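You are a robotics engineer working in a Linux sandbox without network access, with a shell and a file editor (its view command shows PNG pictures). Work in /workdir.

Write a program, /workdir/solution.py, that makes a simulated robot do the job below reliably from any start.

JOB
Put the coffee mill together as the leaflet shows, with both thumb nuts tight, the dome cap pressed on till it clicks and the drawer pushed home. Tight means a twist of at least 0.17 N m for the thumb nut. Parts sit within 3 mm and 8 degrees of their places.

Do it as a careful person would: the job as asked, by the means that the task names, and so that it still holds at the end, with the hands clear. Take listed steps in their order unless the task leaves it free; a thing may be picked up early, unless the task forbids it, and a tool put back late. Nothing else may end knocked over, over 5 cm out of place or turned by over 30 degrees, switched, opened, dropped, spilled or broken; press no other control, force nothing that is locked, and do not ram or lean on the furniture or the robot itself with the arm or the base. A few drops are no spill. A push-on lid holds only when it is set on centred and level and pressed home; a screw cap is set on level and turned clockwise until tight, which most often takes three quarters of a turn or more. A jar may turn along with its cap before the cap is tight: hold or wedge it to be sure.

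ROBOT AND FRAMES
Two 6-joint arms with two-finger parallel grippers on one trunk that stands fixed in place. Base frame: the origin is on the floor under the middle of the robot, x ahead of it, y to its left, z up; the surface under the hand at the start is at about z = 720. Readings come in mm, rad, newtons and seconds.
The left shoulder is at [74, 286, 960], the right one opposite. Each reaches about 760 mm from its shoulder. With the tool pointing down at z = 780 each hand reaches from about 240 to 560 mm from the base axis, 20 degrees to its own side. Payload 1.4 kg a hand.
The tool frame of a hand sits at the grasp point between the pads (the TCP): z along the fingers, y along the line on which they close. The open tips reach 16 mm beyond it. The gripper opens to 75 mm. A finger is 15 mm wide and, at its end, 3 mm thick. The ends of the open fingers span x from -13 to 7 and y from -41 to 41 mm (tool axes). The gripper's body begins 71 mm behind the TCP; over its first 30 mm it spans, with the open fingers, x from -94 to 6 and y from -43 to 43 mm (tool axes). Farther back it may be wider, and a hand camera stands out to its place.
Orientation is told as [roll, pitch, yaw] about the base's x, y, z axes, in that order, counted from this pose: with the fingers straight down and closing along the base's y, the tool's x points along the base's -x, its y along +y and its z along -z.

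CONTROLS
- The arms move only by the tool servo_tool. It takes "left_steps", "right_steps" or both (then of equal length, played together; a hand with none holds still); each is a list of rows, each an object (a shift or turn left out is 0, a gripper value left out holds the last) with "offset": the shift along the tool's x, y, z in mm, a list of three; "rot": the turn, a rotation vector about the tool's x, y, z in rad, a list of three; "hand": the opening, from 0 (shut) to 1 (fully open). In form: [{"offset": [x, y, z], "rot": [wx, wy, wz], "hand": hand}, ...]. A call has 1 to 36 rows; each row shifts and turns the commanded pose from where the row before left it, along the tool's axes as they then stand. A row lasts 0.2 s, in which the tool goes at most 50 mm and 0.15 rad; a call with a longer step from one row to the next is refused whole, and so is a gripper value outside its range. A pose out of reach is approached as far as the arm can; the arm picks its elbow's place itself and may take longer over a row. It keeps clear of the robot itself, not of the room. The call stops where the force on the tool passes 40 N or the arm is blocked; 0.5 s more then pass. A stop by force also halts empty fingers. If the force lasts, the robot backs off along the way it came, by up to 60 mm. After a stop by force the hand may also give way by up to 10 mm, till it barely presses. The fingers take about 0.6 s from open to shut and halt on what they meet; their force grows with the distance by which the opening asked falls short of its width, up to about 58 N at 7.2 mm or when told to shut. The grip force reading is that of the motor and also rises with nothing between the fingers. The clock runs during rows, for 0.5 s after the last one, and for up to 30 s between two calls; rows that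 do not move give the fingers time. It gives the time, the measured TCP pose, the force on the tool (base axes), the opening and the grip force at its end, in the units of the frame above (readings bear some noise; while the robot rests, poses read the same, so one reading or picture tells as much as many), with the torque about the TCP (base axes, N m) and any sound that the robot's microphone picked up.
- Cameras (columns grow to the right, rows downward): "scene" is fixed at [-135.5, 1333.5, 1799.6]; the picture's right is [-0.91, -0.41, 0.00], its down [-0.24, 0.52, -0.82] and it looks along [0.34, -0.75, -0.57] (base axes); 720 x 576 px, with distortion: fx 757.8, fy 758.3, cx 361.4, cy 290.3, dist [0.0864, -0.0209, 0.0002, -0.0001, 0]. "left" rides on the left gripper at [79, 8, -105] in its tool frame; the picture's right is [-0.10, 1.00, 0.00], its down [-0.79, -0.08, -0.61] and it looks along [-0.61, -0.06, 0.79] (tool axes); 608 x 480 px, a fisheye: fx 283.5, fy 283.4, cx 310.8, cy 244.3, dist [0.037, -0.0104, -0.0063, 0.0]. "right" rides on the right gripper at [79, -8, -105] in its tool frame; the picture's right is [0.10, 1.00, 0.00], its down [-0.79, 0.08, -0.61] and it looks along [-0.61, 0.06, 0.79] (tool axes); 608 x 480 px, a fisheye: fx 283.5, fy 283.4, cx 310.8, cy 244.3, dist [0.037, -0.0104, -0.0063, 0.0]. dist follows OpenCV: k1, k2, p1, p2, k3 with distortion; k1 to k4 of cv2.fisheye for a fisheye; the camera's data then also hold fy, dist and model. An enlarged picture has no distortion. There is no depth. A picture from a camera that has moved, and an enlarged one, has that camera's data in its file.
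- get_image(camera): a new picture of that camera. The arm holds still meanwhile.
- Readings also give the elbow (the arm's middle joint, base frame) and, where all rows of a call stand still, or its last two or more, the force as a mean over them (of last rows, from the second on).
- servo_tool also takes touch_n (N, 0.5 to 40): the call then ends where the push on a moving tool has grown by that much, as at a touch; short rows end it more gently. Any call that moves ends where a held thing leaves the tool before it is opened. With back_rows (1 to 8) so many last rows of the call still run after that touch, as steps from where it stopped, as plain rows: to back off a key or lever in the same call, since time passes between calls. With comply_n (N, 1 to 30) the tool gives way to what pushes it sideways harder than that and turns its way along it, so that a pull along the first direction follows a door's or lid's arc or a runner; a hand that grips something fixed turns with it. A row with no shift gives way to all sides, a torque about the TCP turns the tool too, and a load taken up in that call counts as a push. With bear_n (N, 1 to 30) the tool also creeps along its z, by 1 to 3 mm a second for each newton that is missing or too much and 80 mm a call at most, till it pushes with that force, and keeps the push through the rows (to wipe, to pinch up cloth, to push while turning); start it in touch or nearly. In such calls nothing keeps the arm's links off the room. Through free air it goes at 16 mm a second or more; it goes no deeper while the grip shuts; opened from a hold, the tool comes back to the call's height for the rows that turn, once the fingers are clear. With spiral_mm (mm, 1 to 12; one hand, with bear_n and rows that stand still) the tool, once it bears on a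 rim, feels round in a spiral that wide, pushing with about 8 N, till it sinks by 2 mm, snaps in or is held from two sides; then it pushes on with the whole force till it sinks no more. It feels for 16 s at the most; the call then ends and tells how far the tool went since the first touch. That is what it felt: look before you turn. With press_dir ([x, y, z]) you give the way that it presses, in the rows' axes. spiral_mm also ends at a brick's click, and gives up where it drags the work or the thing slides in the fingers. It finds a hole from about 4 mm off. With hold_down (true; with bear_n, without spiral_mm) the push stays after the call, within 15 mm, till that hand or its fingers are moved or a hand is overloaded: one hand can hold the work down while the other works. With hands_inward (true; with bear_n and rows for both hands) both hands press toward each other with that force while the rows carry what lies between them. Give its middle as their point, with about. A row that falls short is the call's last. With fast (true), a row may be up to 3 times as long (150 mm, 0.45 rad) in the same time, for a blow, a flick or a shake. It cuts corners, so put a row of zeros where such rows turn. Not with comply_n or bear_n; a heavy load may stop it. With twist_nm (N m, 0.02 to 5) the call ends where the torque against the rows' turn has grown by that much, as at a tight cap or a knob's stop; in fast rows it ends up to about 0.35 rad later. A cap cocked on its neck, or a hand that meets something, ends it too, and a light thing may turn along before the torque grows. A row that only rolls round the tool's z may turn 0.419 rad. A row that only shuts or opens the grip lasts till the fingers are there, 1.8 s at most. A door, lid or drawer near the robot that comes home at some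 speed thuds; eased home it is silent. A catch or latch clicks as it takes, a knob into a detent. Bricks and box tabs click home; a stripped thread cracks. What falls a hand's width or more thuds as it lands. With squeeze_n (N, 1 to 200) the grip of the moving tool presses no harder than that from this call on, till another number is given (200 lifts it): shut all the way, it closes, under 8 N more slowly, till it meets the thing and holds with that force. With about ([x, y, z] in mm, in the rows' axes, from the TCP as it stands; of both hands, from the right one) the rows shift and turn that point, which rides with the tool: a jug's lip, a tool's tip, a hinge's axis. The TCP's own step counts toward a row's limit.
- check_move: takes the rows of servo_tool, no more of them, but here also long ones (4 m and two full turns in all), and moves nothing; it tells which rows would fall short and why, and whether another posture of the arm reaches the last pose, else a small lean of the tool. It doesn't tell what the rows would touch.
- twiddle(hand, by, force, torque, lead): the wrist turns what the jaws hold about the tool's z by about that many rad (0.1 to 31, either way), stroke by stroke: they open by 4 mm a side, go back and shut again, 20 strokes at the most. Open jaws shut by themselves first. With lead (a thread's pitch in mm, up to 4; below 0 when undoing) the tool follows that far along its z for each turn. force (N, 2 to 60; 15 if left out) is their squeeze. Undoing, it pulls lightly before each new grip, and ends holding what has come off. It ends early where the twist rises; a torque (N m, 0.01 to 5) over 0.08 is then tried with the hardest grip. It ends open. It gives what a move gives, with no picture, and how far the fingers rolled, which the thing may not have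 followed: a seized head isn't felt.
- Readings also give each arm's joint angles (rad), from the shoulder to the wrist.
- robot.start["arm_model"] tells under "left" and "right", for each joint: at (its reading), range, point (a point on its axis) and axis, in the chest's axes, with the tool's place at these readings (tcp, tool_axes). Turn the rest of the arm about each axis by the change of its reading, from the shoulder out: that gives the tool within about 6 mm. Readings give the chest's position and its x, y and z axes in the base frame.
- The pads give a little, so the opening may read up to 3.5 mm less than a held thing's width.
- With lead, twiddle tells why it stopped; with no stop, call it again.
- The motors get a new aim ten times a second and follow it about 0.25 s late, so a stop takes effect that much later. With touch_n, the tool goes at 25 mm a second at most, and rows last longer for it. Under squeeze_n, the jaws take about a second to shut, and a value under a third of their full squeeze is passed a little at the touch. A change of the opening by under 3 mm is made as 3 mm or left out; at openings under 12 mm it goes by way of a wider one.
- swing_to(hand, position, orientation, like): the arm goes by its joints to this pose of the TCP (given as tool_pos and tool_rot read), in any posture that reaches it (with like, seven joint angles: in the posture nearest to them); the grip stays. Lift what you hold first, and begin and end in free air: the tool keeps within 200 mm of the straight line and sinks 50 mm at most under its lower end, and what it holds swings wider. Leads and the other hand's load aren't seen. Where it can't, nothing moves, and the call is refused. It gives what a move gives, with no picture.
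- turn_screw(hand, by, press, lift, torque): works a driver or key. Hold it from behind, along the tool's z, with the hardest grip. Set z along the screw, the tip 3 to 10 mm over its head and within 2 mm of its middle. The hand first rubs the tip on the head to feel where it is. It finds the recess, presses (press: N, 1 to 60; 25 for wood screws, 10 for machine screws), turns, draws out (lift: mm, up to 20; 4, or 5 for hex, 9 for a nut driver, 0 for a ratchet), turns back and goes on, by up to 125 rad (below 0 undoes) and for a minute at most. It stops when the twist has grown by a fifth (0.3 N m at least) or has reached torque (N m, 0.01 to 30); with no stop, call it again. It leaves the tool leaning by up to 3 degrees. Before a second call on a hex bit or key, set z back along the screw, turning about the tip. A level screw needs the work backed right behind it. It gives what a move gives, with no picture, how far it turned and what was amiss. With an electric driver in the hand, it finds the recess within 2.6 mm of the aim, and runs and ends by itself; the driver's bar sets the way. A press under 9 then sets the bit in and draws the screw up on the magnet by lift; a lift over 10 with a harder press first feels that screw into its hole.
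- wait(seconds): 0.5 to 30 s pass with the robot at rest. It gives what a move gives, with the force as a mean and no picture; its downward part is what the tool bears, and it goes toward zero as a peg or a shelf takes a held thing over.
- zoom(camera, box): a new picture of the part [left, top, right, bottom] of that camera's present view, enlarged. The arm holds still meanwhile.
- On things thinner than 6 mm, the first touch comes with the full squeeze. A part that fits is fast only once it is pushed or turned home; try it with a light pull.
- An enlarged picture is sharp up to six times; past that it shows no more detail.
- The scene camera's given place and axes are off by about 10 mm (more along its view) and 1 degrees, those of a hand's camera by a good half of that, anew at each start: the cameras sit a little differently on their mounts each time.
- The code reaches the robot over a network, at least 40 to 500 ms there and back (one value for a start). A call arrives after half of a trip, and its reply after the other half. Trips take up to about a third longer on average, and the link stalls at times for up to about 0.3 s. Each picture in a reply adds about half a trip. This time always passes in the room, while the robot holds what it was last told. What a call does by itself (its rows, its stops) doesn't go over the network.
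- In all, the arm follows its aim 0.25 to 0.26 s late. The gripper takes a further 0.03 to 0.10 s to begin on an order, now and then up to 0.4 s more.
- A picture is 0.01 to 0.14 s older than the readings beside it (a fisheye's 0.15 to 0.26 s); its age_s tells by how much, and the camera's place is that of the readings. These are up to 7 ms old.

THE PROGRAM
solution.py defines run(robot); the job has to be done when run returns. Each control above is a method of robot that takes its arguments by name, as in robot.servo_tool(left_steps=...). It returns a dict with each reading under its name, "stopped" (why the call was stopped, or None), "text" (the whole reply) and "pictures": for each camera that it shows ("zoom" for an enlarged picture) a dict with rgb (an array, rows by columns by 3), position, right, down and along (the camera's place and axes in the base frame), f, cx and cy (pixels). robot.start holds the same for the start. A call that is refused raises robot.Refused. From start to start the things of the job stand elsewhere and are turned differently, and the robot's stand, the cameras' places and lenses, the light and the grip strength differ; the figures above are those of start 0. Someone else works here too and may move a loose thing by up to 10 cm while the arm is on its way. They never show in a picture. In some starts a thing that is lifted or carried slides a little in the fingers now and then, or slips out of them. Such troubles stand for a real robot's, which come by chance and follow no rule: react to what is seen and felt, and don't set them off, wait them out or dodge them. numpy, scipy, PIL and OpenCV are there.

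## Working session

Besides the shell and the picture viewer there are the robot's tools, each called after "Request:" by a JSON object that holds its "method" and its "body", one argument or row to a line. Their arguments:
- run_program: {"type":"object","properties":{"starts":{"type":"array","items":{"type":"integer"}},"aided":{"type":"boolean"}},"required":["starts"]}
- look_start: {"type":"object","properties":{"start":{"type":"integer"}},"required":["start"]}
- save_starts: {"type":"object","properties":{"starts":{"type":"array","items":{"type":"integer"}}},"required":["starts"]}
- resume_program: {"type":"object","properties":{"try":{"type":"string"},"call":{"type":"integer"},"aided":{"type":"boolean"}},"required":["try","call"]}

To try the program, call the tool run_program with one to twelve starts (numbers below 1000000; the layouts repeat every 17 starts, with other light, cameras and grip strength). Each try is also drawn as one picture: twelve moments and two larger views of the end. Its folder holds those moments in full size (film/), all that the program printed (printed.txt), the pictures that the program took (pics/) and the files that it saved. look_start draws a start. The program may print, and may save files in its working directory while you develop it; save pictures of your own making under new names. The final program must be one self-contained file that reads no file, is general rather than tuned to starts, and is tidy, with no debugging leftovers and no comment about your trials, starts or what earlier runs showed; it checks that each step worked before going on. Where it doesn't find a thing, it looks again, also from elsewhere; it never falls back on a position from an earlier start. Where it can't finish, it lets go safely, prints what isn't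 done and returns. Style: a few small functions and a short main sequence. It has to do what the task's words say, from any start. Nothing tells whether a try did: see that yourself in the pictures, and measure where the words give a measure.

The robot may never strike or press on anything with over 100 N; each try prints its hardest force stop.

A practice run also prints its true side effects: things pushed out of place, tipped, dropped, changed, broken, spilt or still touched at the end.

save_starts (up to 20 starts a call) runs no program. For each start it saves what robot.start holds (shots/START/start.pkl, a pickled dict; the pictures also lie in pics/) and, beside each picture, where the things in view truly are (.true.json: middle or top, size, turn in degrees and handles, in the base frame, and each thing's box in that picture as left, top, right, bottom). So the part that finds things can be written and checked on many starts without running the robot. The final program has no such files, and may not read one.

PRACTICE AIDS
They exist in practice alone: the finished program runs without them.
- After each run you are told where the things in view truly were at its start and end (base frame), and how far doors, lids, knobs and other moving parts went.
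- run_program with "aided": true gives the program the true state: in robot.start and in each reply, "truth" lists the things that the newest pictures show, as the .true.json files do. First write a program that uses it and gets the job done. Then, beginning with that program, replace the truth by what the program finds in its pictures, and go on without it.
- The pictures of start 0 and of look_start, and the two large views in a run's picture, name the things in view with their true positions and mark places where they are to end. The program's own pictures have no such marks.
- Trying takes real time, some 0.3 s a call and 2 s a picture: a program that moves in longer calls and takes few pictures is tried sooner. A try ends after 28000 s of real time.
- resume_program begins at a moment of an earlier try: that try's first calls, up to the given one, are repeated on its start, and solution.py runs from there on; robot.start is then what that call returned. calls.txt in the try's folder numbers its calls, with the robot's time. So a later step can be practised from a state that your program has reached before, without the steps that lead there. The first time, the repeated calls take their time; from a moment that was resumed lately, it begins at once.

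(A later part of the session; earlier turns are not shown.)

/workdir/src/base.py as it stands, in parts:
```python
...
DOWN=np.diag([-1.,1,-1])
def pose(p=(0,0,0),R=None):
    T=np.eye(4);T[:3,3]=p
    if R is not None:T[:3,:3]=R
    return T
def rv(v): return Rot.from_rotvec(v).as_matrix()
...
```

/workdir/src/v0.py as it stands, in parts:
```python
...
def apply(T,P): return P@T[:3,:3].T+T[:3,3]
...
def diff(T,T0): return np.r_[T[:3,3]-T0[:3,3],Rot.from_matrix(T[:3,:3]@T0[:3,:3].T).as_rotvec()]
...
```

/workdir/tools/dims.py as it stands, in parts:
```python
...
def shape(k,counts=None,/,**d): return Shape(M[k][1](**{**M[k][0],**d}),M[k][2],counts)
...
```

```bash
cd /workdir && cat src/base.py && cat src/v0.py
```

```text
import numpy as np, cv2, pickle
from scipy.spatial.transform import Rotation as Rot
DOWN=np.diag([-1.,1,-1])
def pose(p=(0,0,0),R=None):
    T=np.eye(4);T[:3,3]=p
    if R is not None:T[:3,:3]=R
    return T
def rv(v): return Rot.from_rotvec(v).as_matrix()
def tool(p,yaw=0,tilt=0):
    return pose(p,rv([0,0,yaw])@rv([0,-tilt,0])@DOWN)
inv=np.linalg.inv
LIM=np.array([[-2.583,3.019],[-1.536,2.059],[0.035,3.054],[-1.536,1.536],[0.035,3.107],[-2.059,2.059]])
def ik(hand,T):
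    s=1 if hand=='right' else -1
    R=T[:3,:3];W=T[:3,3]-166.6*R[:,2]-43.5*R[:,0]-[60,-300*s,960]
    az=np.arctan2(W[1],W[0]);M=rv([0,0,-az])@R@DOWN
    a,b,c=Rot.from_matrix(M).as_euler('YXZ')
    r=np.hypot(W[0],W[1])-20+74*np.sin(a);z=W[2]+74*np.cos(a)
    d=np.hypot(r,z)
    e=np.arccos(np.clip((d*d-264**2-252.3**2)/(2*264*252.3),-1,1))
    q1=np.arctan2(r,z)-np.arctan2(252.3*np.sin(e),264+252.3*np.cos(e))
    q3=e+0.240
    return np.array([s*az,q1,q3,np.pi+a-q1-q3,np.pi/2-s*b,-s*c]),d
class Bot:
    def __init__(s,robot):
        s.robot=robot;s.r=dict(robot.start);s.log=[]
    def call(s,name,**k):
        r=getattr(s.robot,name)(**k);s.r.update(r);return r
    def T(s,h): return pose(s.r[h+'_tool_pos'],Rot.from_euler('xyz',s.r[h+'_tool_rot']).as_matrix()@DOWN)
    def rows(s,A,B,step=30,ang=0.12):
        w=Rot.from_matrix(A[:3,:3].T@B[:3,:3]).as_rotvec();d=B[:3,3]-A[:3,3]
        n=int(max(1,np.ceil(np.linalg.norm(d)/step),np.ceil(np.linalg.norm(w)/ang)))
        return [{'offset':((A[:3,:3]@rv(w*k/n)).T@d/n).tolist(),'rot':(w/n).tolist()} for k in range(n)]
    def move(s,h,T,step=30,ang=.12,hand=None,**k):
        rows=s.rows(s.T(h),T,step,ang)
        if hand is not None: rows[0]['hand']=hand
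        for i in range(0,len(rows),36):
            r=s.call('servo_tool',**{h+'_steps':rows[i:i+36]},**k)
            if r['stopped']: print('STOP',r['stopped']);break
        return r
    def grip(s,h,v,**k): return s.call('servo_tool',**{h+'_steps':[{'hand':v}]},**k)
    def snap(s,cam,box=None,tag=''):
        r=s.call('get_image',camera=cam) if box is None else s.call('zoom',camera=cam,box=[int(v) for v in box])
        p=dict(list(r['pictures'].values())[0]);p.update(cam=cam,tag=tag,read={k:v for k,v in s.r.items() if k not in('pictures','text','arm_model')})
        s.log.append(p);return p
    def save(s): pickle.dump(s.log,open('log.pkl','wb'))
def project(p,X):
    c=(np.atleast_2d(X)-p['position'])@np.array([p['right'],p['down'],p['along']]).T
    x=c[:,:2]/c[:,2:]
    if p.get('model')=='fisheye':
        r=np.linalg.norm(c[:,:2],axis=1,keepdims=True)+1e-9;t=np.arctan2(r,c[:,2:]);k=p['dist']
        x=c[:,:2]/r*t*(1+k[0]*t**2+k[1]*t**4+k[2]*t**6)
    elif 'dist' in p:
        r2=(x**2).sum(1,keepdims=True);x=x*(1+p['dist'][0]*r2+p['dist'][1]*r2**2)
    return x*p['f']+[p['cx'],p['cy']]
def unit(v): return v/(np.linalg.norm(v,axis=-1,keepdims=True)+1e-12)
def apply(T,P): return P@T[:3,:3].T+T[:3,3]
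def loft(rings,at=np.eye(4)):
    "rings: array (k,m,3) -> quads grid"
    return apply(at,np.asarray(rings,float))
def lathe(profile,at=(0,0,0),R=None,sides=40,flutes=0,depth=0):
    a=np.arange(sides)*2*np.pi/sides
    k=(1+depth*np.cos(flutes*a))*(1+(np.pi/sides)**2/2)
    return loft([np.c_[r*k*np.cos(a),r*k*np.sin(a),np.full(sides,z)] for r,z in profile],pose(at,R))
def frame(profile,at=(0,0,0)):
    return loft([[(x,y,z),(-x,y,z),(-x,-y,z),(x,-y,z)] for x,y,z in profile],pose(at))
def box(x0,x1,y0,y1,z0,z1):
    x,y=(x1-x0)/2,(y1-y0)/2
    return frame([(0,0,z0),(x,y,z0),(x,y,z1),(0,0,z1)],(x0+x,y0+y,0))
def rod(r,z0,z1,at=(0,0,0),R=None,sides=24): return lathe([(0,z0),(r,z0),(r,z1),(0,z1)],at,R,sides)
class Shape:
    def __init__(s,solids,gap,counts=None):
        tris=[];E=[]
        for g in solids:
            h=np.roll(g,-1,1)
            n=unit(np.cross(h[1:]-g[:-1],g[1:]-h[:-1]))
            tris+=[np.stack([g[:-1],h[:-1],h[1:]],2).reshape(-1,3,3),np.stack([g[:-1],h[1:],g[1:]],2).reshape(-1,3,3)]
            E.append(np.stack([g[1:-1],h[1:-1],n[:-1],n[1:]],2).reshape(-1,4,3))
            E.append(np.stack([g[:-1],g[1:],n,np.roll(n,1,1)],2).reshape(-1,4,3))
            if np.allclose(g[0],g[-1]): E.append(np.stack([g[0],h[0],n[-1],n[0]],1))
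        tris=np.concatenate(tris);nn=np.cross(tris[:,1]-tris[:,0],tris[:,2]-tris[:,0])
        ok=np.linalg.norm(nn,axis=1)>1e-6;s.tris=tris[ok];s.tn=unit(nn[ok])
        E=np.concatenate(E);L=np.linalg.norm(E[:,1]-E[:,0],axis=1)
        if counts is None: counts=np.where((L>1e-6)&((E[:,2]*E[:,3]).sum(1)<.9999),np.maximum(1,np.round(L/gap)),0).astype(int)
        s.counts=counts
        i=np.repeat(np.arange(len(E)),counts);t=(np.arange(len(i))-np.repeat(np.cumsum(counts)-counts,counts)+.5)/counts[i]
        s.P=E[i,0]+t[:,None]*(E[i,1]-E[i,0]);s.t=unit(E[i,1]-E[i,0]);s.n=E[i,2:]
        s.w=np.minimum(1,L[i]/counts[i]/gap)
        s.sharp=(s.n[:,0]*s.n[:,1]).sum(1)<.8
def hidden(shape,T,eye,P,slack=.6):
    tri=apply(T,shape.tris)-eye
    det=np.linalg.det(tri);tri=tri[det<-1e-3]
    if not len(tri): return np.zeros(len(P),bool)
    D=P-eye
    c=(np.linalg.inv(tri).transpose(2,0,1).reshape(-1,3).astype(np.float32)@D.T.astype(np.float32)).reshape(3,len(tri),-1)
    return ((c.min(0)>0)&(c.sum(0)>1+slack/np.linalg.norm(D,axis=1))).any(0)
def contour(shape,T,eye,others=()):
    e=apply(inv(T),eye)
    front=((e-shape.P)[:,None]*shape.n).sum(2)>0
    i=np.flatnonzero((front[:,0]!=front[:,1])|(shape.sharp&front[:,0]))
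    for s,S in [(shape,T),*others]:
        i=i[~hidden(s,S,eye,apply(T,shape.P[i]))]
    return i
FAINT=.065
def tones(pic):
    if 'tones' not in pic:
        l=np.log(pic['rgb'].astype(np.float32)+60);g=l.mean(2,keepdims=True)
        pic['tones']=cv2.GaussianBlur(g+2*(l-g),(0,0),.9)
    return pic['tones']
def probe(pic,u,n,reach):
    "edge strength along the normals"
    step=max(1,reach/12);k=np.arange(-14,15)*step;im=tones(pic)
    if step>1.5: im=cv2.GaussianBlur(im,(0,0),step*.5)
    t=n[:,::-1]*[1,-1];c=0
    for side in(-2,0,2):
        q=(u[:,None]+k[None,:,None]*n[:,None]+side*step*t[:,None]).astype(np.float32)
        c=c+cv2.remap(im,q[...,0],q[...,1],cv2.INTER_LINEAR,borderMode=cv2.BORDER_REPLICATE)/3
    g=np.linalg.norm(c[:,2:]-c[:,:-2],axis=2)
    a,b,c=g[:,:-2],g[:,1:-1],g[:,2:]
    peak=(b>a)&(b>=c)
    off=k[2:-2]+step*np.clip(.5*(a-c)/np.minimum(a-2*b+c,-1e-6),-.5,.5)
    return off,peak*b
def observe(pic,shape,T,reach,others=()):
    i=contour(shape,T,pic['position'],others);P=apply(T,shape.P[i]);u=project(pic,P)
    H,W=pic['rgb'].shape[:2]
    ok=(u>2).all(1)&(u<[W-3,H-3]).all(1)&((P-pic['position'])@pic['along']>5)
    i,P,u=i[ok],P[ok],u[ok]
    if len(i)<5: return None
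    t=project(pic,P+.1*shape.t[i]@T[:3,:3].T)-u;n=unit(t)[:,::-1]*[1,-1]
    off,g=probe(pic,u,n,reach)
    return i,P,u,n,off,g
def nudge(T,d): return pose(T[:3,3]+d[:3],rv(d[3:])@T[:3,:3])
def diff(T,T0): return np.r_[T[:3,3]-T0[:3,3],Rot.from_matrix(T[:3,:3]@T0[:3,:3].T).as_rotvec()]
def pick(off,g,shift,sig):
    e=off-shift[:,None];s=g**3/(g**3+FAINT**3)*(1+.3*np.log1p(g/FAINT))/(1+(e/sig)**2)**2
    j=s.argmax(1);r=np.arange(len(j));return off[r,j],s[r,j]
def jac(pic,P,u,n,c):
    return np.stack([((project(pic,P+.01*d)-u)*n).sum(1)/.01 for d in np.eye(3)]+[((project(pic,P+1e-4*np.cross(d,P-c))-u)*n).sum(1)/1e-4 for d in np.eye(3)],1)
def refine(pic,shape,T,sigma=(20,20,20,.1,.1,.3),reaches=(24,12,6,4),others=()):
    T0=T;L=np.diag(1/np.square(sigma));score=0
    for reach in reaches:
        o=observe(pic,shape,T,reach,others)
        if o is None: return T,0
        i,P,u,n,off,g=o;J=jac(pic,P,u,n,T[:3,3]);d=np.zeros(6);e0=diff(T,T0)
        for sig in reach*np.array([.8,.6,.45,.35,.25]):
            y,w=pick(off,g,J@d,sig);w=w*shape.w[i]/sig**2
            d=np.linalg.solve(J.T*w@J+L,J.T*w@y-L@e0)
        T=nudge(T,d)
        score=np.average(np.minimum(1,pick(off,np.minimum(g,2*FAINT),J@d,2.5)[1]/1.18),weights=shape.w[i])
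    return T,score
def edge_maps(pic,cell):
    if 'edges' not in pic:
        im=tones(pic);gx,gy=cv2.Sobel(im,cv2.CV_32F,1,0)/4,cv2.Sobel(im,cv2.CV_32F,0,1)/4
        xx,xy,yy=(gx*gx).sum(2),(gx*gy).sum(2),(gy*gy).sum(2);g2=xx+yy+1e-9
        pic['edges']=[np.maximum(0,(np.cos(2*a)*(xx-yy)+2*np.sin(2*a)*xy)/g2).astype(np.float32)**3*g2/(g2+(1.5*FAINT)**2) for a in np.arange(8)*np.pi/8]
    if cell not in pic:
        M=np.array([cv2.GaussianBlur(cv2.dilate(m,np.ones((cell+1,cell+1)))[::cell,::cell],(0,0),.8) for m in pic['edges']])
        M-=.6*M.mean(0);M[:,[0,-1]]=M[:,:,[0,-1]]=.05;pic[cell]=M
    return pic[cell]
RNG=np.random.default_rng(0)
def search(pic,shape,guesses,sigma,others=(),keep=4,count=4000):
    sigma=np.array(sigma,float);pool=[];views=[]
    for T in guesses:
        i=contour(shape,T,pic['position'],others)
        P=apply(T,shape.P[i]);ok=(P-pic['position'])@pic['along']>10;i=i[ok]
        if len(i)<10: continue
        c=np.cumsum(shape.w[i]);i=i[np.searchsorted(c,np.linspace(0,c[-1],122)[1:-1])]
        P=apply(T,shape.P[i]);u=project(pic,P);t=project(pic,P+.1*shape.t[i]@T[:3,:3].T)-u
        J=np.stack([(project(pic,apply(nudge(T,d*.05*sigma),shape.P[i]))-u)/.05 for d in np.eye(6)]).astype(np.float32)
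        views.append((T,u.astype(np.float32),J,np.round(np.arctan2(t[:,0],-t[:,1])/np.pi*8).astype(int)%8))
    if not views: return []
    spread=np.median(np.linalg.norm(views[0][2],axis=2),axis=1)
    first=int(np.clip(2**np.round(np.log2(spread.max()/5)),2,16))
    seeds=[(k,np.zeros(6)) for k in range(len(views))];width=np.ones(6);n=max(300,count//len(views))
    for cell in (first,max(2,first//2),max(2,first//4)):
        M=edge_maps(pic,cell);found=[]
        for k,z0 in seeds:
            T,u,J,ch=views[k];z=z0+width*RNG.standard_normal((n,6));z[0]=z0
            q=((u+np.tensordot(z.astype(np.float32),J,1))/cell+.5).astype(int)
            s=M[ch,q[...,1].clip(0,M.shape[1]-1),q[...,0].clip(0,M.shape[2]-1)].mean(1)-.002*(z*z).sum(1)
            found+=[(s[j],k,z[j]) for j in np.argsort(-s)[:40]]
        seeds=[]
        for s,k,z in sorted(found,key=lambda f:-f[0]):
            if len(seeds)<16 and all(k!=k1 or np.linalg.norm(np.tensordot(z-z1,views[k][2],1),axis=1).mean()>1.5*cell for k1,z1 in seeds): seeds.append((k,z))
        width=np.minimum(.6,.8*cell/(spread+1e-6));n=250
    return [nudge(views[k][0],z*sigma) for k,z in seeds[:keep]]
def fit(pic,shape,guesses,sigma,others=(),keep=4,count=4000):
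    return max((refine(pic,shape,T,sigma,(12,6,4),others) for T in search(pic,shape,guesses,sigma,others,keep,count)),key=lambda r:r[1],default=(guesses[0],0))
def draw(pic,items,others=()):
    im=np.ascontiguousarray(pic['rgb'].copy())
    for shape,T in items:
        i=contour(shape,T,pic['position'],[o for o in list(items)+list(others) if o[1] is not T]);P=apply(T,shape.P[i])
        for u in project(pic,P[(P-pic['position'])@pic['along']>5]):
            if np.abs(u).max()<5000: cv2.circle(im,tuple(np.round(u*16).astype(int)),18,(0,255,0),-1,cv2.LINE_AA,4)
    return im
```

```bash
cd /workdir && cat tools/dims.py tools/dims.json tools/fing.py tools/fing.json tools/kin.py src/x2.py src/x3.py; python3 -c "
import pickle
d=pickle.load(open('shots/0/start.pkl','rb'));print(d.keys());print(d['arm_model'])"
```

```text
import sys,json,os
sys.path.insert(0,'/workdir/tools')
exec(open('/workdir/src/base.py').read());exec(open('/workdir/src/v0.py').read())
from sheet import sheet
RY=rv([0,-np.pi/2,0])
M={}
M['bush']=(dict(r=8,ri=3.5,h=10),lambda r,ri,h:[lathe([(ri,0),(r,0),(r,h),(ri,h),(ri,0)])],1.,['r'])
M['nut']=(dict(r=12,ri=3.2,h=14,b=4),lambda r,ri,h,b:[lathe([(ri,0),(8,0),(8,b),(r,b),(r,h),(ri,h),(ri,0)])],1.,['h'])
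M['collar']=(dict(r=16,ri=5,h=9,d=.06),lambda r,ri,h,d:[lathe([(ri,0),(r,0),(r,h),(ri,h),(ri,0)],sides=72,flutes=12,depth=d)],1.,['r'])
M['cap']=(dict(r=8,h1=10,r2=7,h2=13.5,r3=4,h=17),lambda r,h1,r2,h2,r3,h:[lathe([(0,0),(r,0),(r,h1),(r2,h2),(r3,h-.6),(0,h)])],1.,['r','h2'])
M['burr']=(dict(a=22,h1=18,r=21,ri=16.5,h=28),lambda a,h1,r,ri,h:[frame([(11,11,0),(a,a,0),(a,a,h1),(a-.1,a-.1,h1)]),lathe([(a-.5,h1),(r,h1),(r,h),(ri,h),(ri,0)]),*[box(-a+.1,a-.1,min(k*17,k*21.9),max(k*17,k*21.9),.1,h1-.1) for k in ()]],1.5,['a'])
M['spindle']=(dict(r0=14.2,h0=4,r1=6.5,h1=24,r=4.6,h2=62,a=3.2,h3=82,rp=3,h=90),lambda r0,h0,r1,h1,r,h2,a,h3,rp,h:[lathe([(0,0),(r0,0),(r0,h0),(r1,h1),(r,h1),(r,h2),(0,h2)]),box(-a,a,-a,a,h2,h3),lathe([(rp,h3),(rp,h-2.5),(rp*.85,h-1.2),(rp*.5,h),(0,h)],sides=24)],1.5,['h'])
M['crank']=(dict(a=9,ai=3.7,h=10,w=6,t=4,l=80,k=73,r=12,h1=20,h2=25,hk=31,rn=5,hn=11),lambda a,ai,h,w,t,l,k,r,h1,h2,hk,rn,hn:[frame([(ai,ai,0),(a,a,0),(a,a,h),(ai,ai,h),(ai,ai,0)]),box(a,l,-w,w,0,t),lathe([(rn*.9,t),(rn,hn),(r*.8,hn+4),(r,h1),(r*.98,h2),(r*.8,hk-2.3),(r*.45,hk-.3),(0,hk)],(k,0,0),sides=24)],1.5,['hk'])
M['hopper']=(dict(a=65,t=3,r0=24,r1=33,h1=24,r=37,h=40,ri=34.5,rh=10,rhi=5.2,hh=53,hb=38,w=6,s=56,rs=4),lambda a,t,r0,r1,h1,r,h,ri,rh,rhi,hh,hb,w,s,rs:[box(-a,a,-a,a,0,t),lathe([(r0,t),(r1,h1),(r,h),(ri,h),(r0-2,t)]),lathe([(rhi,hb),(rh,hb),(rh,hh),(rhi,hh),(rhi,hb)]),*[lathe([(rs+.1,t+.05),(rs,t+.05),(rs,0)],(k*s,-k*s,0),sides=24) for k in(1,-1)]],2.5,['a'])
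M['drawer']=(dict(w=42,l=88,h=40,t=4,W=48,T=7,H=44,z0=1,rk=9,k0=8,k1=20,zk=22),lambda w,l,h,t,W,T,H,z0,rk,k0,k1,zk:[frame([(0,0,z0),(l/2,w,z0),(l/2,w,h),(l/2-t,w-t,h),(l/2-t,w-t,4),(0,0,4)],(l/2,0,0)),box(-T,0,-W,W,0,H),lathe([(3.5,0),(3.5,k0),(rk,k0+2),(rk,k1-3),(rk*.7,k1),(0,k1)],(-T,0,zk),RY,sides=24)],3,['W'])
M['case']=(dict(a=65,t=20,p=23,d=18,s=56,rs=3,hs=17,b=67.5,z0=74,z1=68,wx0=50,wx1=50,wy=52,wi=44,hp=-2,rp=3),lambda a,t,p,d,s,rs,hs,b,z0,z1,wx0,wx1,wy,wi,hp,rp:[frame([(0,0,-t),(a,a,-t),(a,a,0),(p,p,0),(p,p,-d),(0,0,-d)]),box(-b,b,-b,b,-z0,-z1),box(-wx0,wx1,wi,wy,-z1,-t),box(-wx0,wx1,-wy,-wi,-z1,-t),rod(rp,-d,hp),*[rod(rs,0,hs,(k*s,-k*s,0)) for k in(1,-1)]],3,['b'])
if os.path.exists('/workdir/tools/dims.json'):
    for k,v in json.load(open('/workdir/tools/dims.json')).items(): M[k][0].update({a:b for a,b in v.items() if a in M[k][0]})
def shape(k,counts=None,/,**d): return Shape(M[k][1](**{**M[k][0],**d}),M[k][2],counts)
def data(k,runs):
    for d in runs:
        for j,p in enumerate(pickle.load(open(d+'/log.pkl','rb'))):
            if p['tag'].split()[-1]!=k: continue
            ts=[t for t in p['seen'].values() if t['name']==p['tag']];H,W=p['rgb'].shape[:2]
            t=min(ts,key=lambda t:np.linalg.norm(project(p,np.array(t['centre']))[0]-[W/2,H/2]))
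            yield f"{d.split('start')[-1]}/{j}",p,t
def init(k,p,t):
    s=shape(k);V=s.tris.reshape(-1,3);c=(V.min(0)+V.max(0))/2;y=np.radians(t['yaw']+(0 if k=='crank' else 90))
    Ts=[]
    for tl in [np.zeros(3)] if t['tilt']<2 else [np.radians(t['tilt'])*np.array([np.cos(a),np.sin(a),0]) for a in np.arange(12)*np.pi/6]:
        for dy in ([0] if k!='collar' else [0,.13,.26,.39]):
            R=rv(tl)@rv([0,0,y+dy]);Ts.append(pose(t['centre']-R@c,R))
    return fit(p,s,Ts,(12,12,8,.05,.05,.05),count=20000,keep=6)
def bundle(k,obs,rounds=4):
    d=M[k][0];free=[a for a in d if a not in M[k][3]]
    for rd in range(rounds):
        s=shape(k);alt=[shape(k,s.counts,**{a:d[a]+.01}) for a in free];A=np.eye(len(free))*.3;B=np.zeros(len(free))
        for o in obs:
            p=o[1];o[2],o[3]=refine(p,s,o[2],reaches=(12,6,4) if rd<2 else (5,4))
            if o[3]<.75*np.median([q[3] for q in obs]): continue
            reach=max(4,9-2*rd);i,P,u,n,off,g=observe(p,s,o[2],reach);y,w=pick(off,g,np.zeros(len(i)),reach*.5);w=w*s.w[i]
            J=jac(p,P,u,n,o[2][:3,3]);K=np.stack([((project(p,apply(o[2],a.P[i]))-u)*n).sum(1)/.01 for a in alt],1)
            G=np.linalg.solve(J.T*w@J+np.eye(6)*1e-3,J.T*w);K=K-J@(G@K);y=y-J@(G@y)
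            A+=K.T*w@K;B+=K.T*w@y
        for a,v in zip(free,np.linalg.solve(A,B)): d[a]=float(d[a]+v)
    print(k,{a:round(v,2) for a,v in d.items()})
if __name__=='__main__':
    import glob
    runs=sorted(glob.glob('/workdir/runs/005_*'));out=[]
    for k in sys.argv[2:]:
        obs=[[lab,p,*init(k,p,t),t] for lab,p,t in data(k,runs)]
        if sys.argv[1]!='0':
            bundle(k,obs,int(sys.argv[1]))
            json.dump({a:m[0] for a,m in M.items()},open('/workdir/tools/dims.json','w'))
        s=shape(k);V=s.tris.reshape(-1,3);print(' size',np.ptp(V,axis=0).round(1),obs[0][4]['size'],' scores',' '.join(f'{o[3]:.2f}' for o in obs))
        pickle.dump([(o[0],o[2],o[3],o[4]) for o in obs],open(f'/tmp/obs_{k}.pkl','wb'))
        n=12//len(sys.argv[2:])
        out+=[(f'{o[0]} {o[3]:.2f}',draw(o[1],[(s,o[2])])) for o in obs[::-1][::max(1,len(obs)//n)][:n]]
    sheet(out,'/workdir/v/a.png',4,480)
{"bush": {"r": 8, "ri": 3.6227554827173027, "h": 10.114190745953296}, "nut": {"r": 12.863263206627465, "ri": 3.3848793338188417, "h": 14, "b": 3.6749242997496685}, "collar": {"r": 16, "ri": 4.986178694917142, "h": 9.000695097780369, "d": 0.05358745848513929}, "cap": {"r": 8, "h1": 11.083848682838603, "r2": 6.660527977718838, "h2": 13.5, "r3": 4.964999583531414, "h": 16.45297421444373}, "burr": {"a": 22, "h1": 17.68659166254545, "r": 21.14539264712513, "ri": 16.513668804714104, "h": 28.181936156370032}, "spindle": {"r0": 14.30367397593663, "h0": 6.655654733915861, "r1": 6.476216360779863, "h1": 24.105056541632134, "r": 4.794168196355329, "h2": 62.264169461853925, "a": 3.213961641255611, "h3": 81.63092967734443, "rp": 2.9081381158742423, "h": 90}, "crank": {"a": 8.595652970690884, "ai": 3.8814116417998443, "h": 10.521869165048038, "w": 5.547827388575741, "t": 3.8888124381634492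, "l": 77.69822925543936, "k": 71.07427182652462, "r": 11.632329377647729, "h1": 17.910633118990745, "h2": 25.98085649455747, "hk": 31, "rn": 5.642652324222516, "hn": 10.605011391431342}, "hopper": {"a": 65, "t": 2.0664226213633974, "r0": 19.619616697475795, "r1": 31.39120590606601, "h1": 22.717829724122552, "r": 36.78345408578067, "h": 39.709595966953515, "ri": 36.784109531661805, "rh": 11.014801686289408, "rhi": 5.582379051498385, "hh": 52.78291237092121, "hb": 33.8896382764792, "w": 6.0, "s": 54.01344290992253, "rs": 3.7826054725931746}, "drawer": {"w": 42.05512466059806, "l": 92.14652608774017, "h": 36.62527953768187, "t": 3.473919687350559, "W": 48, "T": 6.837149866867351, "H": 43.207222845617906, "z0": 0.20841518066282338, "rk": 8.749644034015073, "k0": 7.198059838507823, "k1": 20.26922514895133, "zk": 23.97555727443194}, "case": {"a": 67.5565594536225, "t": 17.413712874097797, "p": 23.063127274245197, "d": 16.795485019618763, "s": 54.14469855566433, "rs": 2.87090838380579, "hs": 16.401698436935245, "b": 67.5, "z0": 72.46099467404339, "z1": 66.99781707074261, "wx0": 52.12458779440042, "wx1": 53.29049933513402, "wy": 54.120097323239776, "wi": 43.71963764572163, "hp": 0.9075588180268082, "rp": 2.968073880219918}}exec(open('/workdir/tools/dims.py').read().split("if __name__")[0])
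import glob
np.set_printoptions(precision=2,suppress=True,linewidth=150)
def fingers(gap,g0,xb0,xf0,yo0,xb1,xf1,yo1,yi1,z1,xb2,xf2,yo2,yi2,z2,xb3,yo3,ch,z3,yi0):
    secs=[(z3,xb3,xf2,yi2,yo3),(z2,xb2,xf2,yi2,yo2),(z1,xb1,xf1,yi1,yo1),(15.2,xb0,xf0,yi0,yo0),(16,xb0+1,xf0-.8,yi0+.8,yo0-ch)]
    r=np.array([[(xf,yo,z),(xb,yo,z),(xb,yi,z),(xf,yi,z)] for z,xb,xf,yi,yo in secs],float)+[0,gap/2+g0*(gap<1),0]
    r=np.r_[r[:1].mean(1,keepdims=True).repeat(4,1),r,r[-1:].mean(1,keepdims=True).repeat(4,1)]
    return [r,(r*[1,-1,1])[:,::-1]]
D=dict(g0=-.8,xb0=-6,xf0=6.5,yo0=3,xb1=-29,xf1=7,yo1=7.2,yi1=0,z1=-14,xb2=-68,xf2=7,yo2=22.7,yi2=2.5,z2=-55,xb3=-94,yo3=24,ch=.8,z3=-64,yi0=0)
def TT(p,h): r=p['read'];return pose(r[h+'_tool_pos'],Rot.from_euler('xyz',r[h+'_tool_rot']).as_matrix()@DOWN)
groups={}
for d in sorted(glob.glob('/workdir/runs/006_*'))+['/workdir/runs/004_start2']:
    for j,p in enumerate(pickle.load(open(d+'/log.pkl','rb'))):
        if p['tag']=='finger' or ('004' in d and j%3==0):
            h=p['cam'] if p['cam']!='scene' else 'right'
            groups.setdefault((d[-1],h,j if '004' in d else -1),[]).append((p,p['read'][h+'_finger_gap'],TT(p,h)))
X={}
for k,G in groups.items():
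    p,g,T=G[min(2,len(G)-1)];s=Shape(fingers(g,**D),2)
    X[k]=inv(T)@fit(p,s,[T],(7,5,8,.01,.01,.01) if k[2]<0 else (20,20,20,.04,.04,.04),count=30000,keep=8)[0]
free=[a for a in D if a not in('xf0',)]
for rd in range(14):
    A=np.eye(len(free))*3;B=np.zeros(len(free))
    for k,G in groups.items():
        sg=np.array((8,8,8,.004,.004,.004) if k[2]<0 else (35,35,35,.05,.05,.05))
        Js=[np.diag(3/sg)];Ks=[np.zeros((6,len(free)))];ys=[-3/sg*diff(X[k],np.eye(4))];ws=[np.ones(6)]
        for p,g,T in G:
            s=Shape(fingers(g,**D),2);alt=[Shape(fingers(g,**{**D,a:D[a]+.01}),2,s.counts) for a in free];Y=T@X[k]
            reach=max(5,24-2*rd);i,P,u,n,off,gg=observe(p,s,Y,reach);y,w=pick(off,gg,np.zeros(len(i)),reach*.5);w=w*s.w[i]
            Js.append(jac(p,P,u,n,Y[:3,3])@np.kron(np.eye(2),T[:3,:3]));Ks.append(np.stack([((project(p,apply(Y,a.P[i]))-u)*n).sum(1)/.01 for a in alt],1));ys.append(y);ws.append(w)
        J,K,y,w=map(np.concatenate,(Js,Ks,ys,ws));Gm=np.linalg.solve(J.T*w@J,J.T*w);X[k]=nudge(X[k],Gm@y)
        K=K-J@(Gm@K);y=y-J@(Gm@y);A+=K.T*w@K;B+=K.T*w@y
    for a,v in zip(free,np.linalg.solve(A,B)): D[a]=float(D[a]+v)
print({a:round(v,2) for a,v in D.items()});json.dump(D,open('/workdir/tools/fing.json','w'));pickle.dump(X,open('/tmp/mount.pkl','wb'))
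out=[]
for k,G in groups.items():
    d=diff(X[k],np.eye(4));print(k,d[:3],np.degrees(d[3:]),apply(inv(G[0][2]),G[0][0]['position']))
    for p,g,T in G:
        s=Shape(fingers(g,**D),2);Y,sc=refine(p,s,T@X[k],(4,4,4,.003,.003,.003));
        if k[2]<0:print('    ',g,round(sc,2),diff(inv(T)@Y,X[k])[:3],end='')
        out.append((g,draw(p,[(s,T@X[k])])))
    if k[2]<0:print()
sheet(out[:6]+out[-6:-2:2],'/workdir/v/a.png',4,480)
{"g0": -1.0425610434795534, "xb0": -5.430272612421751, "xf0": 6.5, "yo0": 2.827276651766863, "xb1": -28.99506774093928, "xf1": 6.6883715505491725, "yo1": 7.610531370410677, "yi1": 0.637001030345303, "z1": -12.266379011984075, "xb2": -76.83667591623032, "xf2": 8.155839655657525, "yo2": 27.391700220803905, "yi2": 4.778933921220332, "z2": -62.62529865355116, "xb3": -97.81557293490803, "yo3": 28.531521770537108, "ch": 2.1670649289278554, "z3": -69.13474340901394, "yi0": -0.04405546586739419}exec(open('/workdir/tools/dims.py').read().split("if __name__")[0])
import glob
from scipy.optimize import least_squares
np.set_printoptions(precision=2,suppress=True,linewidth=170)
def TT(p,h): r=p['read'];return pose(r[h+'_tool_pos'],Rot.from_euler('xyz',r[h+'_tool_rot']).as_matrix()@DOWN)
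X=pickle.load(open('/tmp/mount.pkl','rb'))
bench=Shape(M['case'][1](**M['case'][0])+[box(-145,75,-355,355,-85,-73)],4)
hand=Shape([box(-94,8,-60,60,-160,-58),box(-50,7,37,55,-60,10),box(-50,7,-55,-37,-60,10)],10)
out={};ims=[]
for d in sorted(glob.glob('/workdir/runs/006_*')):
    L=pickle.load(open(d+'/log.pkl','rb'))
    for h in('right','left'):
        O=[]
        for p in L:
            if p['tag']=='cal' and p['cam']==h:
                true=pose([*p['case'][:2],805]);Tt=TT(p,h);Tf=Tt@X[(d[-1],h,-1)]
                T,sc=fit(p,bench,[true],(14,14,10,.04,.04,.04),[(hand,Tf)],count=30000,keep=6)
                O.append((np.array(p['read'][h+'_joint angles'])[[0,1,3,4,5,6]],Tt,true@inv(T)@Tf,sc))
                if len(O)<2: ims.append((round(sc,2),draw(p,[(bench,T)],[(hand,Tf)])))
        out[d[-1],h]=O;print(d[-1],h,np.array([o[3] for o in O]))
pickle.dump(out,open('/workdir/tools/kin.pkl','wb'));sheet(ims,'/workdir/v/a.png',3,608)
def boxfor(p,X,r):
    P=np.array([X+r*np.array(d) for d in np.r_[np.eye(3),-np.eye(3)]]);u=project(p,P);c=project(p,X)[0]
    w=np.abs(u-c).max()
    H,W=p['rgb'].shape[:2]
    return [max(0,c[0]-w),max(0,c[1]-w),min(W,c[0]+w),min(H,c[1]+w)]
def handcam(b,h):
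    p=dict(b.robot.start['pictures'][h]);s=b.robot.start
    T0=pose(s[h+'_tool_pos'],Rot.from_euler('xyz',s[h+'_tool_rot']).as_matrix()@DOWN);D=b.T(h)@inv(T0)
    p['position']=D[:3,:3]@p['position']+D[:3,3]
    for k in('right','down','along'):p[k]=D[:3,:3]@p[k]
    return p
def az(h,p): return np.arctan2(p[1]+(300 if h=='right' else -300),p[0]-60)
def run(robot):
    b=Bot(robot);sc=robot.start['pictures']['scene']
    seen={}
    def note():
        for t in b.r.get('truth',[]):
            if 'yaw' in t: seen[(t['name'],tuple(t['centre']))]=t
    note()
    b.move('left',tool([330,520,1050],0.6,0.3));b.move('right',tool([330,-520,1050],-0.6,0.3))
    for c in('scene','left','right'): b.snap(c,tag='over');note()
    for (n,c),t in list(seen.items()):
        if 'board' in n: continue
        try: b.snap('scene',boxfor(sc,np.array(c),np.linalg.norm(t['size'])*.5+4),tag=n)
        except Exception as e: print(n,e)
    for h in ('right','left'):
        for (n,c),t in list(seen.items()):
            if 'board' in n or (('drawer' in n or 'hopper' in n)!=(h=='left') and 'case' not in n): continue
            c=np.array(c)
            for dy,tilt,up in ((0,.55,70),(.5,.3,90)) if 'case' not in n else ((0,.7,110),(.4,.6,130),(-.4,.6,130)):
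                y=az(h,c)+dy;z=max(t['foot_top_z'][1]+up-30,860 if h=='right' else 850) if 'case' not in n else c[2]+up
                for back in range(-20,200,10):
                    T=tool([c[0]-back*np.cos(y),c[1]-back*np.sin(y),z],y,tilt)
                    if ik(h,T)[1]<503:break
                b.move(h,T);b.call('wait',seconds=.5)
                try: b.snap(h,boxfor(handcam(b,h),c,np.linalg.norm(t['size'])*.5+14),tag=n)
                except Exception as e: print(n,e)
                if dy==0 or 'case' in n: b.snap(h,tag='wide')
        b.move(h,tool([330,520 if h=='left' else -520,1050],0,0.3))
    for p in b.log:p['seen']=seen
    b.save()
def az(h,p): return np.arctan2(p[1]+(300 if h=='right' else -300),p[0]-60)
def run(robot):
    b=Bot(robot);rng=np.random.default_rng(1)
    case=[t for t in robot.start['truth'] if 'case' in t['name']][0]['centre']
    b.move('left',tool([330,520,1050],0.6,0.3));b.move('right',tool([330,-520,1050],-0.6,0.3))
    for h,s in(('right',-1),('left',1)):
        b.move(h,tool([430,s*200,900],0,0))
        for g in(0,.3,.6,1):
            b.grip(h,g);b.snap(h,[170,140,450,400],tag='finger')
            if g in(0,.3): b.snap(h,[260,170,360,270],tag='finger')
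        n=0
        while n<22:
            p=[rng.uniform(300,600),case[1]+s*rng.uniform(0,330),rng.uniform(870,960) if n>5 else rng.uniform(950,1050)]
            T=tool(p,az(h,p)+rng.uniform(-1.1,1.1),rng.uniform(-.3,.75));q,d=ik(h,T)
            if d>505 or d<230 or (q<LIM[:,0]+.15).any() or (q>LIM[:,1]-.15).any(): continue
            cam=(T@[79,0,-105,1])[:3];v=np.array(case)-cam
            if v@T[:3,:3]@[-.61,0,.79]/np.linalg.norm(v)<.5: continue
            b.move(h,T);b.call('wait',seconds=.5);b.snap(h,tag='cal');n+=1
        b.move(h,tool([330,s*520,1050],0,0.3))
    for p in b.log:p['case']=case
    b.save()
dict_keys(['stopped', 'text', 't', 'left_tool_pos', 'left_tool_rot', 'left_wrist_force', 'left_wrist_torque', 'left_finger_gap', 'left_finger_force', 'left_joint angles', 'left_elbow', 'right_tool_pos', 'right_tool_rot', 'right_wrist_force', 'right_wrist_torque', 'right_finger_gap', 'right_finger_force', 'right_joint angles', 'right_elbow', 'chest position', 'chest axes', 'pictures', 'arm_model'])
{'left': {'at': [0.80774, 0.37874, 0.0, 1.34896, 1.40726, 1.57725, 0.80704], 'range': [[-2.58309, 3.01942], [-1.53589, 2.05949], [0.0, 0.0], [0.03491, 3.05433], [-1.53589, 1.53589], [0.03491, 3.10669], [-2.05949, 2.05949]], 'point': [[60.0, 300.0, -40.9], [73.8, 285.5, 0.0], [73.8, 285.5, 0.0], [141.3, 215.0, 245.3], [315.0, 33.3, 266.3], [342.6, 4.4, 192.6], [315.7, 33.0, 157.0]], 'axis': [[0.0, 0.0, -1.0], [0.7227, 0.6911, 0.0], [0.0, 0.0, 0.0], [0.7227, 0.6911, 0.0], [0.7227, 0.6911, 0.0], [0.6911, -0.7227, 0.0067], [-0.0092, 0.0004, 1.0]], 'slides': [False, False, False, False, False, False, False], 'tcp': [272.9, 33.0, 25.6], 'tool_axes': [[-1.0, 0.0006, -0.0092], [0.0006, 1.0, -0.0004], [0.0092, -0.0004, -1.0]]}, 'right': {'at': [0.24784, 0.18518, 0.0, 1.60117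, 1.35211, 1.57551, 0.24801], 'range': [[-2.58309, 3.01942], [-1.53589, 2.05949], [0.0, 0.0], [0.03491, 3.05433], [-1.53589, 1.53589], [0.03491, 3.10669], [-2.05949, 2.05949]], 'point': [[60.0, -300.0, -40.9], [79.4, -295.1, 0.0], [79.4, -295.1, 0.0], [126.5, -283.1, 259.5], [371.0, -221.3, 265.7], [409.5, -211.6, 191.8], [371.4, -221.4, 156.4]], 'axis': [[0.0, 0.0, 1.0], [-0.2452, 0.9695, 0.0], [0.0, 0.0, 0.0], [-0.2452, 0.9695, 0.0], [-0.2452, 0.9695, 0.0], [-0.9695, -0.2452, -0.0032], [0.0043, -0.0039, -1.0]], 'slides': [False, False, False, False, False, False, False], 'tcp': [327.9, -221.9, 25.2], 'tool_axes': [[-1.0, 0.0003, -0.0043], [0.0003, 1.0, -0.0039], [0.0043, -0.0039, -1.0]]}}
```

View /workdir/start0/pics/000_scene.png

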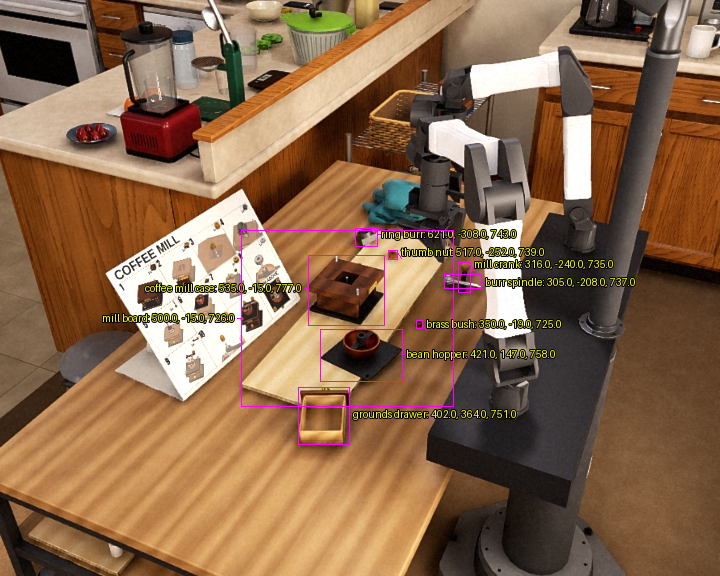

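```bash
cd /workdir && cat > tools/kin2.py <<'E'
exec(open('/workdir/src/base.py').read());exec(open('/workdir/src/v0.py').read())
np.set_printoptions(precision=2,suppress=True,linewidth=170)
from scipy.optimize import least_squares
def chain(hand,q):
    s=1 if hand=='right' else -1
    T=pose([60,-300*s,960],rv([0,0,s*q[0]]));ax=[(T[:3,3],[0,0,s])]
    def add(T,p,a,ang):
        T=T@pose(p,rv(np.array(a)*ang));ax.append((T[:3,3],T[:3,:3]@a));return T
    T=add(T,[20,0,0],[0,1,0],q[1])
    T=add(T,[0,0,264],[0,1,0],q[2]-.24)
    T=add(T,[0,0,252.3],[0,1,0],q[3]+.24-np.pi)
    T=add(T,[0,0,-74],[-s,0,0],q[4]-np.pi/2)
    T=add(T,[0,0,0],[0,0,-s],q[5])
    return T@pose([-43.5,0,-166.6],DOWN),np.array(ax,float)
if __name__=='__main__':
  K=pickle.load(open('/workdir/tools/kin.pkl','rb'))
  for (st,h),O in K.items():
    print(st,h,'fk err',np.abs([diff(chain(h,q)[0],Tt) for q,Tt,_,_ in O]).max(0))
    Js=[];ys=[]
    for q,Tt,Tr,sc in O:
        T,ax=chain(h,q)
        J=np.array([np.r_[np.cross(a,T[:3,3]-p),a] for p,a in ax]).T
        Js.append(J);ys.append(diff(Tr,Tt))
    Js=np.array(Js);ys=np.array(ys);W=np.array([1,1,1,250,250,250])
    print(' raw mean',(ys*[1,1,1,57,57,57]).mean(0),'sd',(ys*[1,1,1,57,57,57]).std(0))
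    def rep(name,A):
        x=np.linalg.lstsq((A*W[:,None]).reshape(-1,A.shape[2]),(ys*W).ravel(),rcond=None)[0]
        r=(ys-A@x)*[1,1,1,57,57,57];print(' ',name,'rms',r.std(0),'x',x*57);return r
    rep('offs',Js)
    B=np.array([np.eye(6)[:,:3]/57]*len(O))
    rep('offs+base',np.concatenate([Js,B],2))
    G=[]
    for (q,Tt,_,_),J in zip(O,Js):
        T,ax=chain(h,q);pts=[((ax[1,0]+ax[2,0])/2,1.,2),((ax[2,0]+ax[3,0])/2,1.,3),(ax[4,0],.6,4),(apply(T,np.array([0,0,-110.])),.8,6)]
        tau=np.array([sum(m*np.cross(c-p,[0,0,-1])@a for c,m,n in pts if j<n) for j,(p,a) in enumerate(ax)])/500
        G.append((J*tau)[:,1:5])
    r=rep('offs+base+sag',np.concatenate([Js,B,np.array(G)],2))
    Bt=np.array([np.kron(np.eye(2),Tt[:3,:3])@np.diag([1/57]*3+[1]*3)[:,:5] for _,Tt,_,_ in O])
    r=rep('offs+base+sag+tool',np.concatenate([Js,B,np.array(G),Bt],2))
E
export OMP_NUM_THREADS=1; python3 tools/kin2.py
```

```text
2 right fk err [0.88 1.02 0.9  0.   0.   0.  ]
 raw mean [ 0.11 -0.76 -0.01 -0.71 -1.08  2.1 ] sd [1.61 1.22 0.96 0.55 0.44 0.24]
  offs rms [1.24 1.65 1.26 0.31 0.22 0.12] x [ 0.24 -0.42  0.57 -0.54  0.36 -2.23]
  offs+base rms [0.76 1.76 1.11 0.29 0.24 0.12] x [     0.03     -0.13     -0.8       0.52      0.31     -2.41  -7917.45   1703.9  -14531.6 ]
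  offs+base+sag rms [0.66 1.6  0.86 0.26 0.21 0.12] x [     0.01     -0.93     -0.67      0.13      0.31     -2.43  -4005.96   4379.32 -11331.        0.32      0.49      2.52     -1.29]
  offs+base+sag+tool rms [0.7  0.92 0.88 0.23 0.11 0.11] x [    -0.17     -0.64      0.49      0.32      0.52     -2.61  -2210.07  10140.3  -16176.63      0.32     -1.11      4.21     -0.35   4877.02   3341.46  -7192.6
     -0.29     -0.22]
2 left fk err [1.07 0.9  0.78 0.   0.   0.  ]
 raw mean [ 0.4  -1.22  6.07  0.19 -0.77  2.39] sd [ 8.07  5.7  19.98  0.6   3.11  0.17]
  offs rms [ 7.68  5.65 19.99  0.18  3.25  0.12] x [ 0.28 -0.03 -1.36  1.13  1.04  2.41]
  offs+base rms [ 7.38  5.23 20.17  0.23  3.2   0.12] x [    -0.55      0.79     -4.49      3.36      0.95      1.61 -22690.58 -13939.18 -28632.92]
  offs+base+sag rms [ 6.04  3.95 17.58  0.54  3.47  0.13] x [    -0.61      3.29    -30.97     -0.17      1.04      1.55 -32141.28 -12051.25  18309.02     -1.26     30.93    -39.39     14.57]
  offs+base+sag+tool rms [ 5.22  3.49 17.5   0.53  3.36  0.17] x [    -1.01      1.93    -26.3      -0.46      1.81      1.21 -17682.91 -42240.89 -36385.65     -0.91     28.25    -43.15    -13.53 -19979.91  10081.59 -66430.6
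      1.17     -1.49]
5 right fk err [1.05 0.7  0.83 0.   0.   0.  ]
 raw mean [-1.89 -1.63 -0.18  2.68  0.92 -1.78] sd [2.17 2.56 1.66 0.55 0.84 0.68]
  offs rms [1.96 1.41 1.11 0.32 0.27 0.22] x [-1.36 -0.26  0.33  0.2  -2.64  1.49]
  offs+base rms [0.91 1.56 1.14 0.31 0.17 0.2 ] x [    -0.67     -0.36     -0.44      1.02     -2.49      2.11   4059.25 -16064.35 -13216.01]
  offs+base+sag rms [0.77 1.51 1.07 0.31 0.18 0.2 ] x [    -0.69     -0.79     -0.67      0.9      -2.5       2.09   5944.86 -15002.66 -12534.85      0.19      0.47      1.2      -2.8 ]
  offs+base+sag+tool rms [0.82 1.08 1.08 0.29 0.12 0.19] x [    -0.93     -0.62     -0.09      0.69     -2.32      1.87   6539.35 -11377.53 -16401.83      0.15     -0.04      1.32     -1.71    206.08   5162.88  -7909.84
     -0.31     -0.02]
5 left fk err [0.94 0.83 0.83 0.   0.   0.  ]
 raw mean [-0.85 -1.29  0.13  0.63 -1.93  2.  ] sd [1.75 1.95 1.97 0.59 0.61 0.21]
  offs rms [1.83 2.19 2.26 0.34 0.35 0.19] x [ 0.77 -1.07  1.59 -1.73  1.94  2.5 ]
  offs+base rms [1.14 1.55 1.87 0.33 0.34 0.19] x [     0.34      0.22     -1.71      0.17      1.89      2.1  -24807.91    873.42 -20902.22]
  offs+base+sag rms [0.71 1.44 1.81 0.31 0.26 0.19] x [     0.24      0.23     -0.63     -0.78      1.85      2.02 -25231.8   -1373.12  -6828.05      0.01     -0.17      4.62     -3.65]
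  offs+base+sag+tool rms [0.78 1.05 1.82 0.31 0.25 0.2 ] x [     0.29     -0.28      0.39     -0.95      1.71      2.07 -18458.06   -553.87 -21632.37      0.15     -0.7       3.14     -5.07  -3447.45   -697.87 -16629.29
     -0.19     -0.08]
9 right fk err [1.02 0.97 1.18 0.   0.   0.  ]
 raw mean [-0.53 -2.19  1.06 -0.22  0.04  1.3 ] sd [1.63 1.69 6.05 0.49 1.02 0.2 ]
  offs rms [1.83 1.74 6.04 0.31 1.04 0.21] x [-0.15 -0.07 -0.18  0.53 -0.18 -1.46]
  offs+base rms [1.58 1.6  6.05 0.35 1.01 0.2 ] x [     0.43     -0.12      0.08      0.29     -0.06     -0.93   5690.77 -12934.01   2851.34]
  offs+base+sag rms [1.47 1.43 5.89 0.32 1.05 0.2 ] x [     0.43     -0.97     -0.44     -0.01     -0.06     -0.94   9625.01 -11193.22   5269.48      0.36      1.11      1.39     -0.32]
  offs+base+sag+tool rms [1.55 1.03 5.9  0.32 1.   0.2 ] x [     0.15     -0.68     -0.83      0.13      0.23     -1.21   8423.76  -6582.85  -2340.53      0.31      1.38     -0.4      -3.43  -2847.59   5861.85 -10290.53
     -0.45     -0.25]
9 left fk err [0.89 0.86 0.84 0.   0.   0.  ]
 raw mean [ 2.95  5.32  7.02 -3.16  3.88  0.88] sd [12.83  8.61 20.19  0.82  4.02  1.04]
  offs rms [13.3   9.14 19.96  0.96  3.94  0.36] x [-2.56  2.57 -5.4   5.5  -4.43 -1.17]
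  offs+base rms [11.94  8.71 19.97  0.74  4.1   0.33] x [    -0.27      2.96     -6.82      6.57     -4.21      1.03  15766.87  52999.62 -13038.46]
  offs+base+sag rms [13.37  8.69 14.83  0.81  3.97  0.32] x [   -0.59     6.37   -40.6      3.03    -4.35     0.72 -6578.55 57069.52 33895.99    -1.38    37.79   -55.3     -2.89]
  offs+base+sag+tool rms [11.41  9.12 14.62  1.17  3.66  0.34] x [    -0.54      6.96    -34.84      2.72     -3.06      0.94   -332.47  25926.08 -10473.31     -1.49     33.16    -56.66    -30.89 -15090.64  21098.73 -71451.5
      1.82     -1.99]
```

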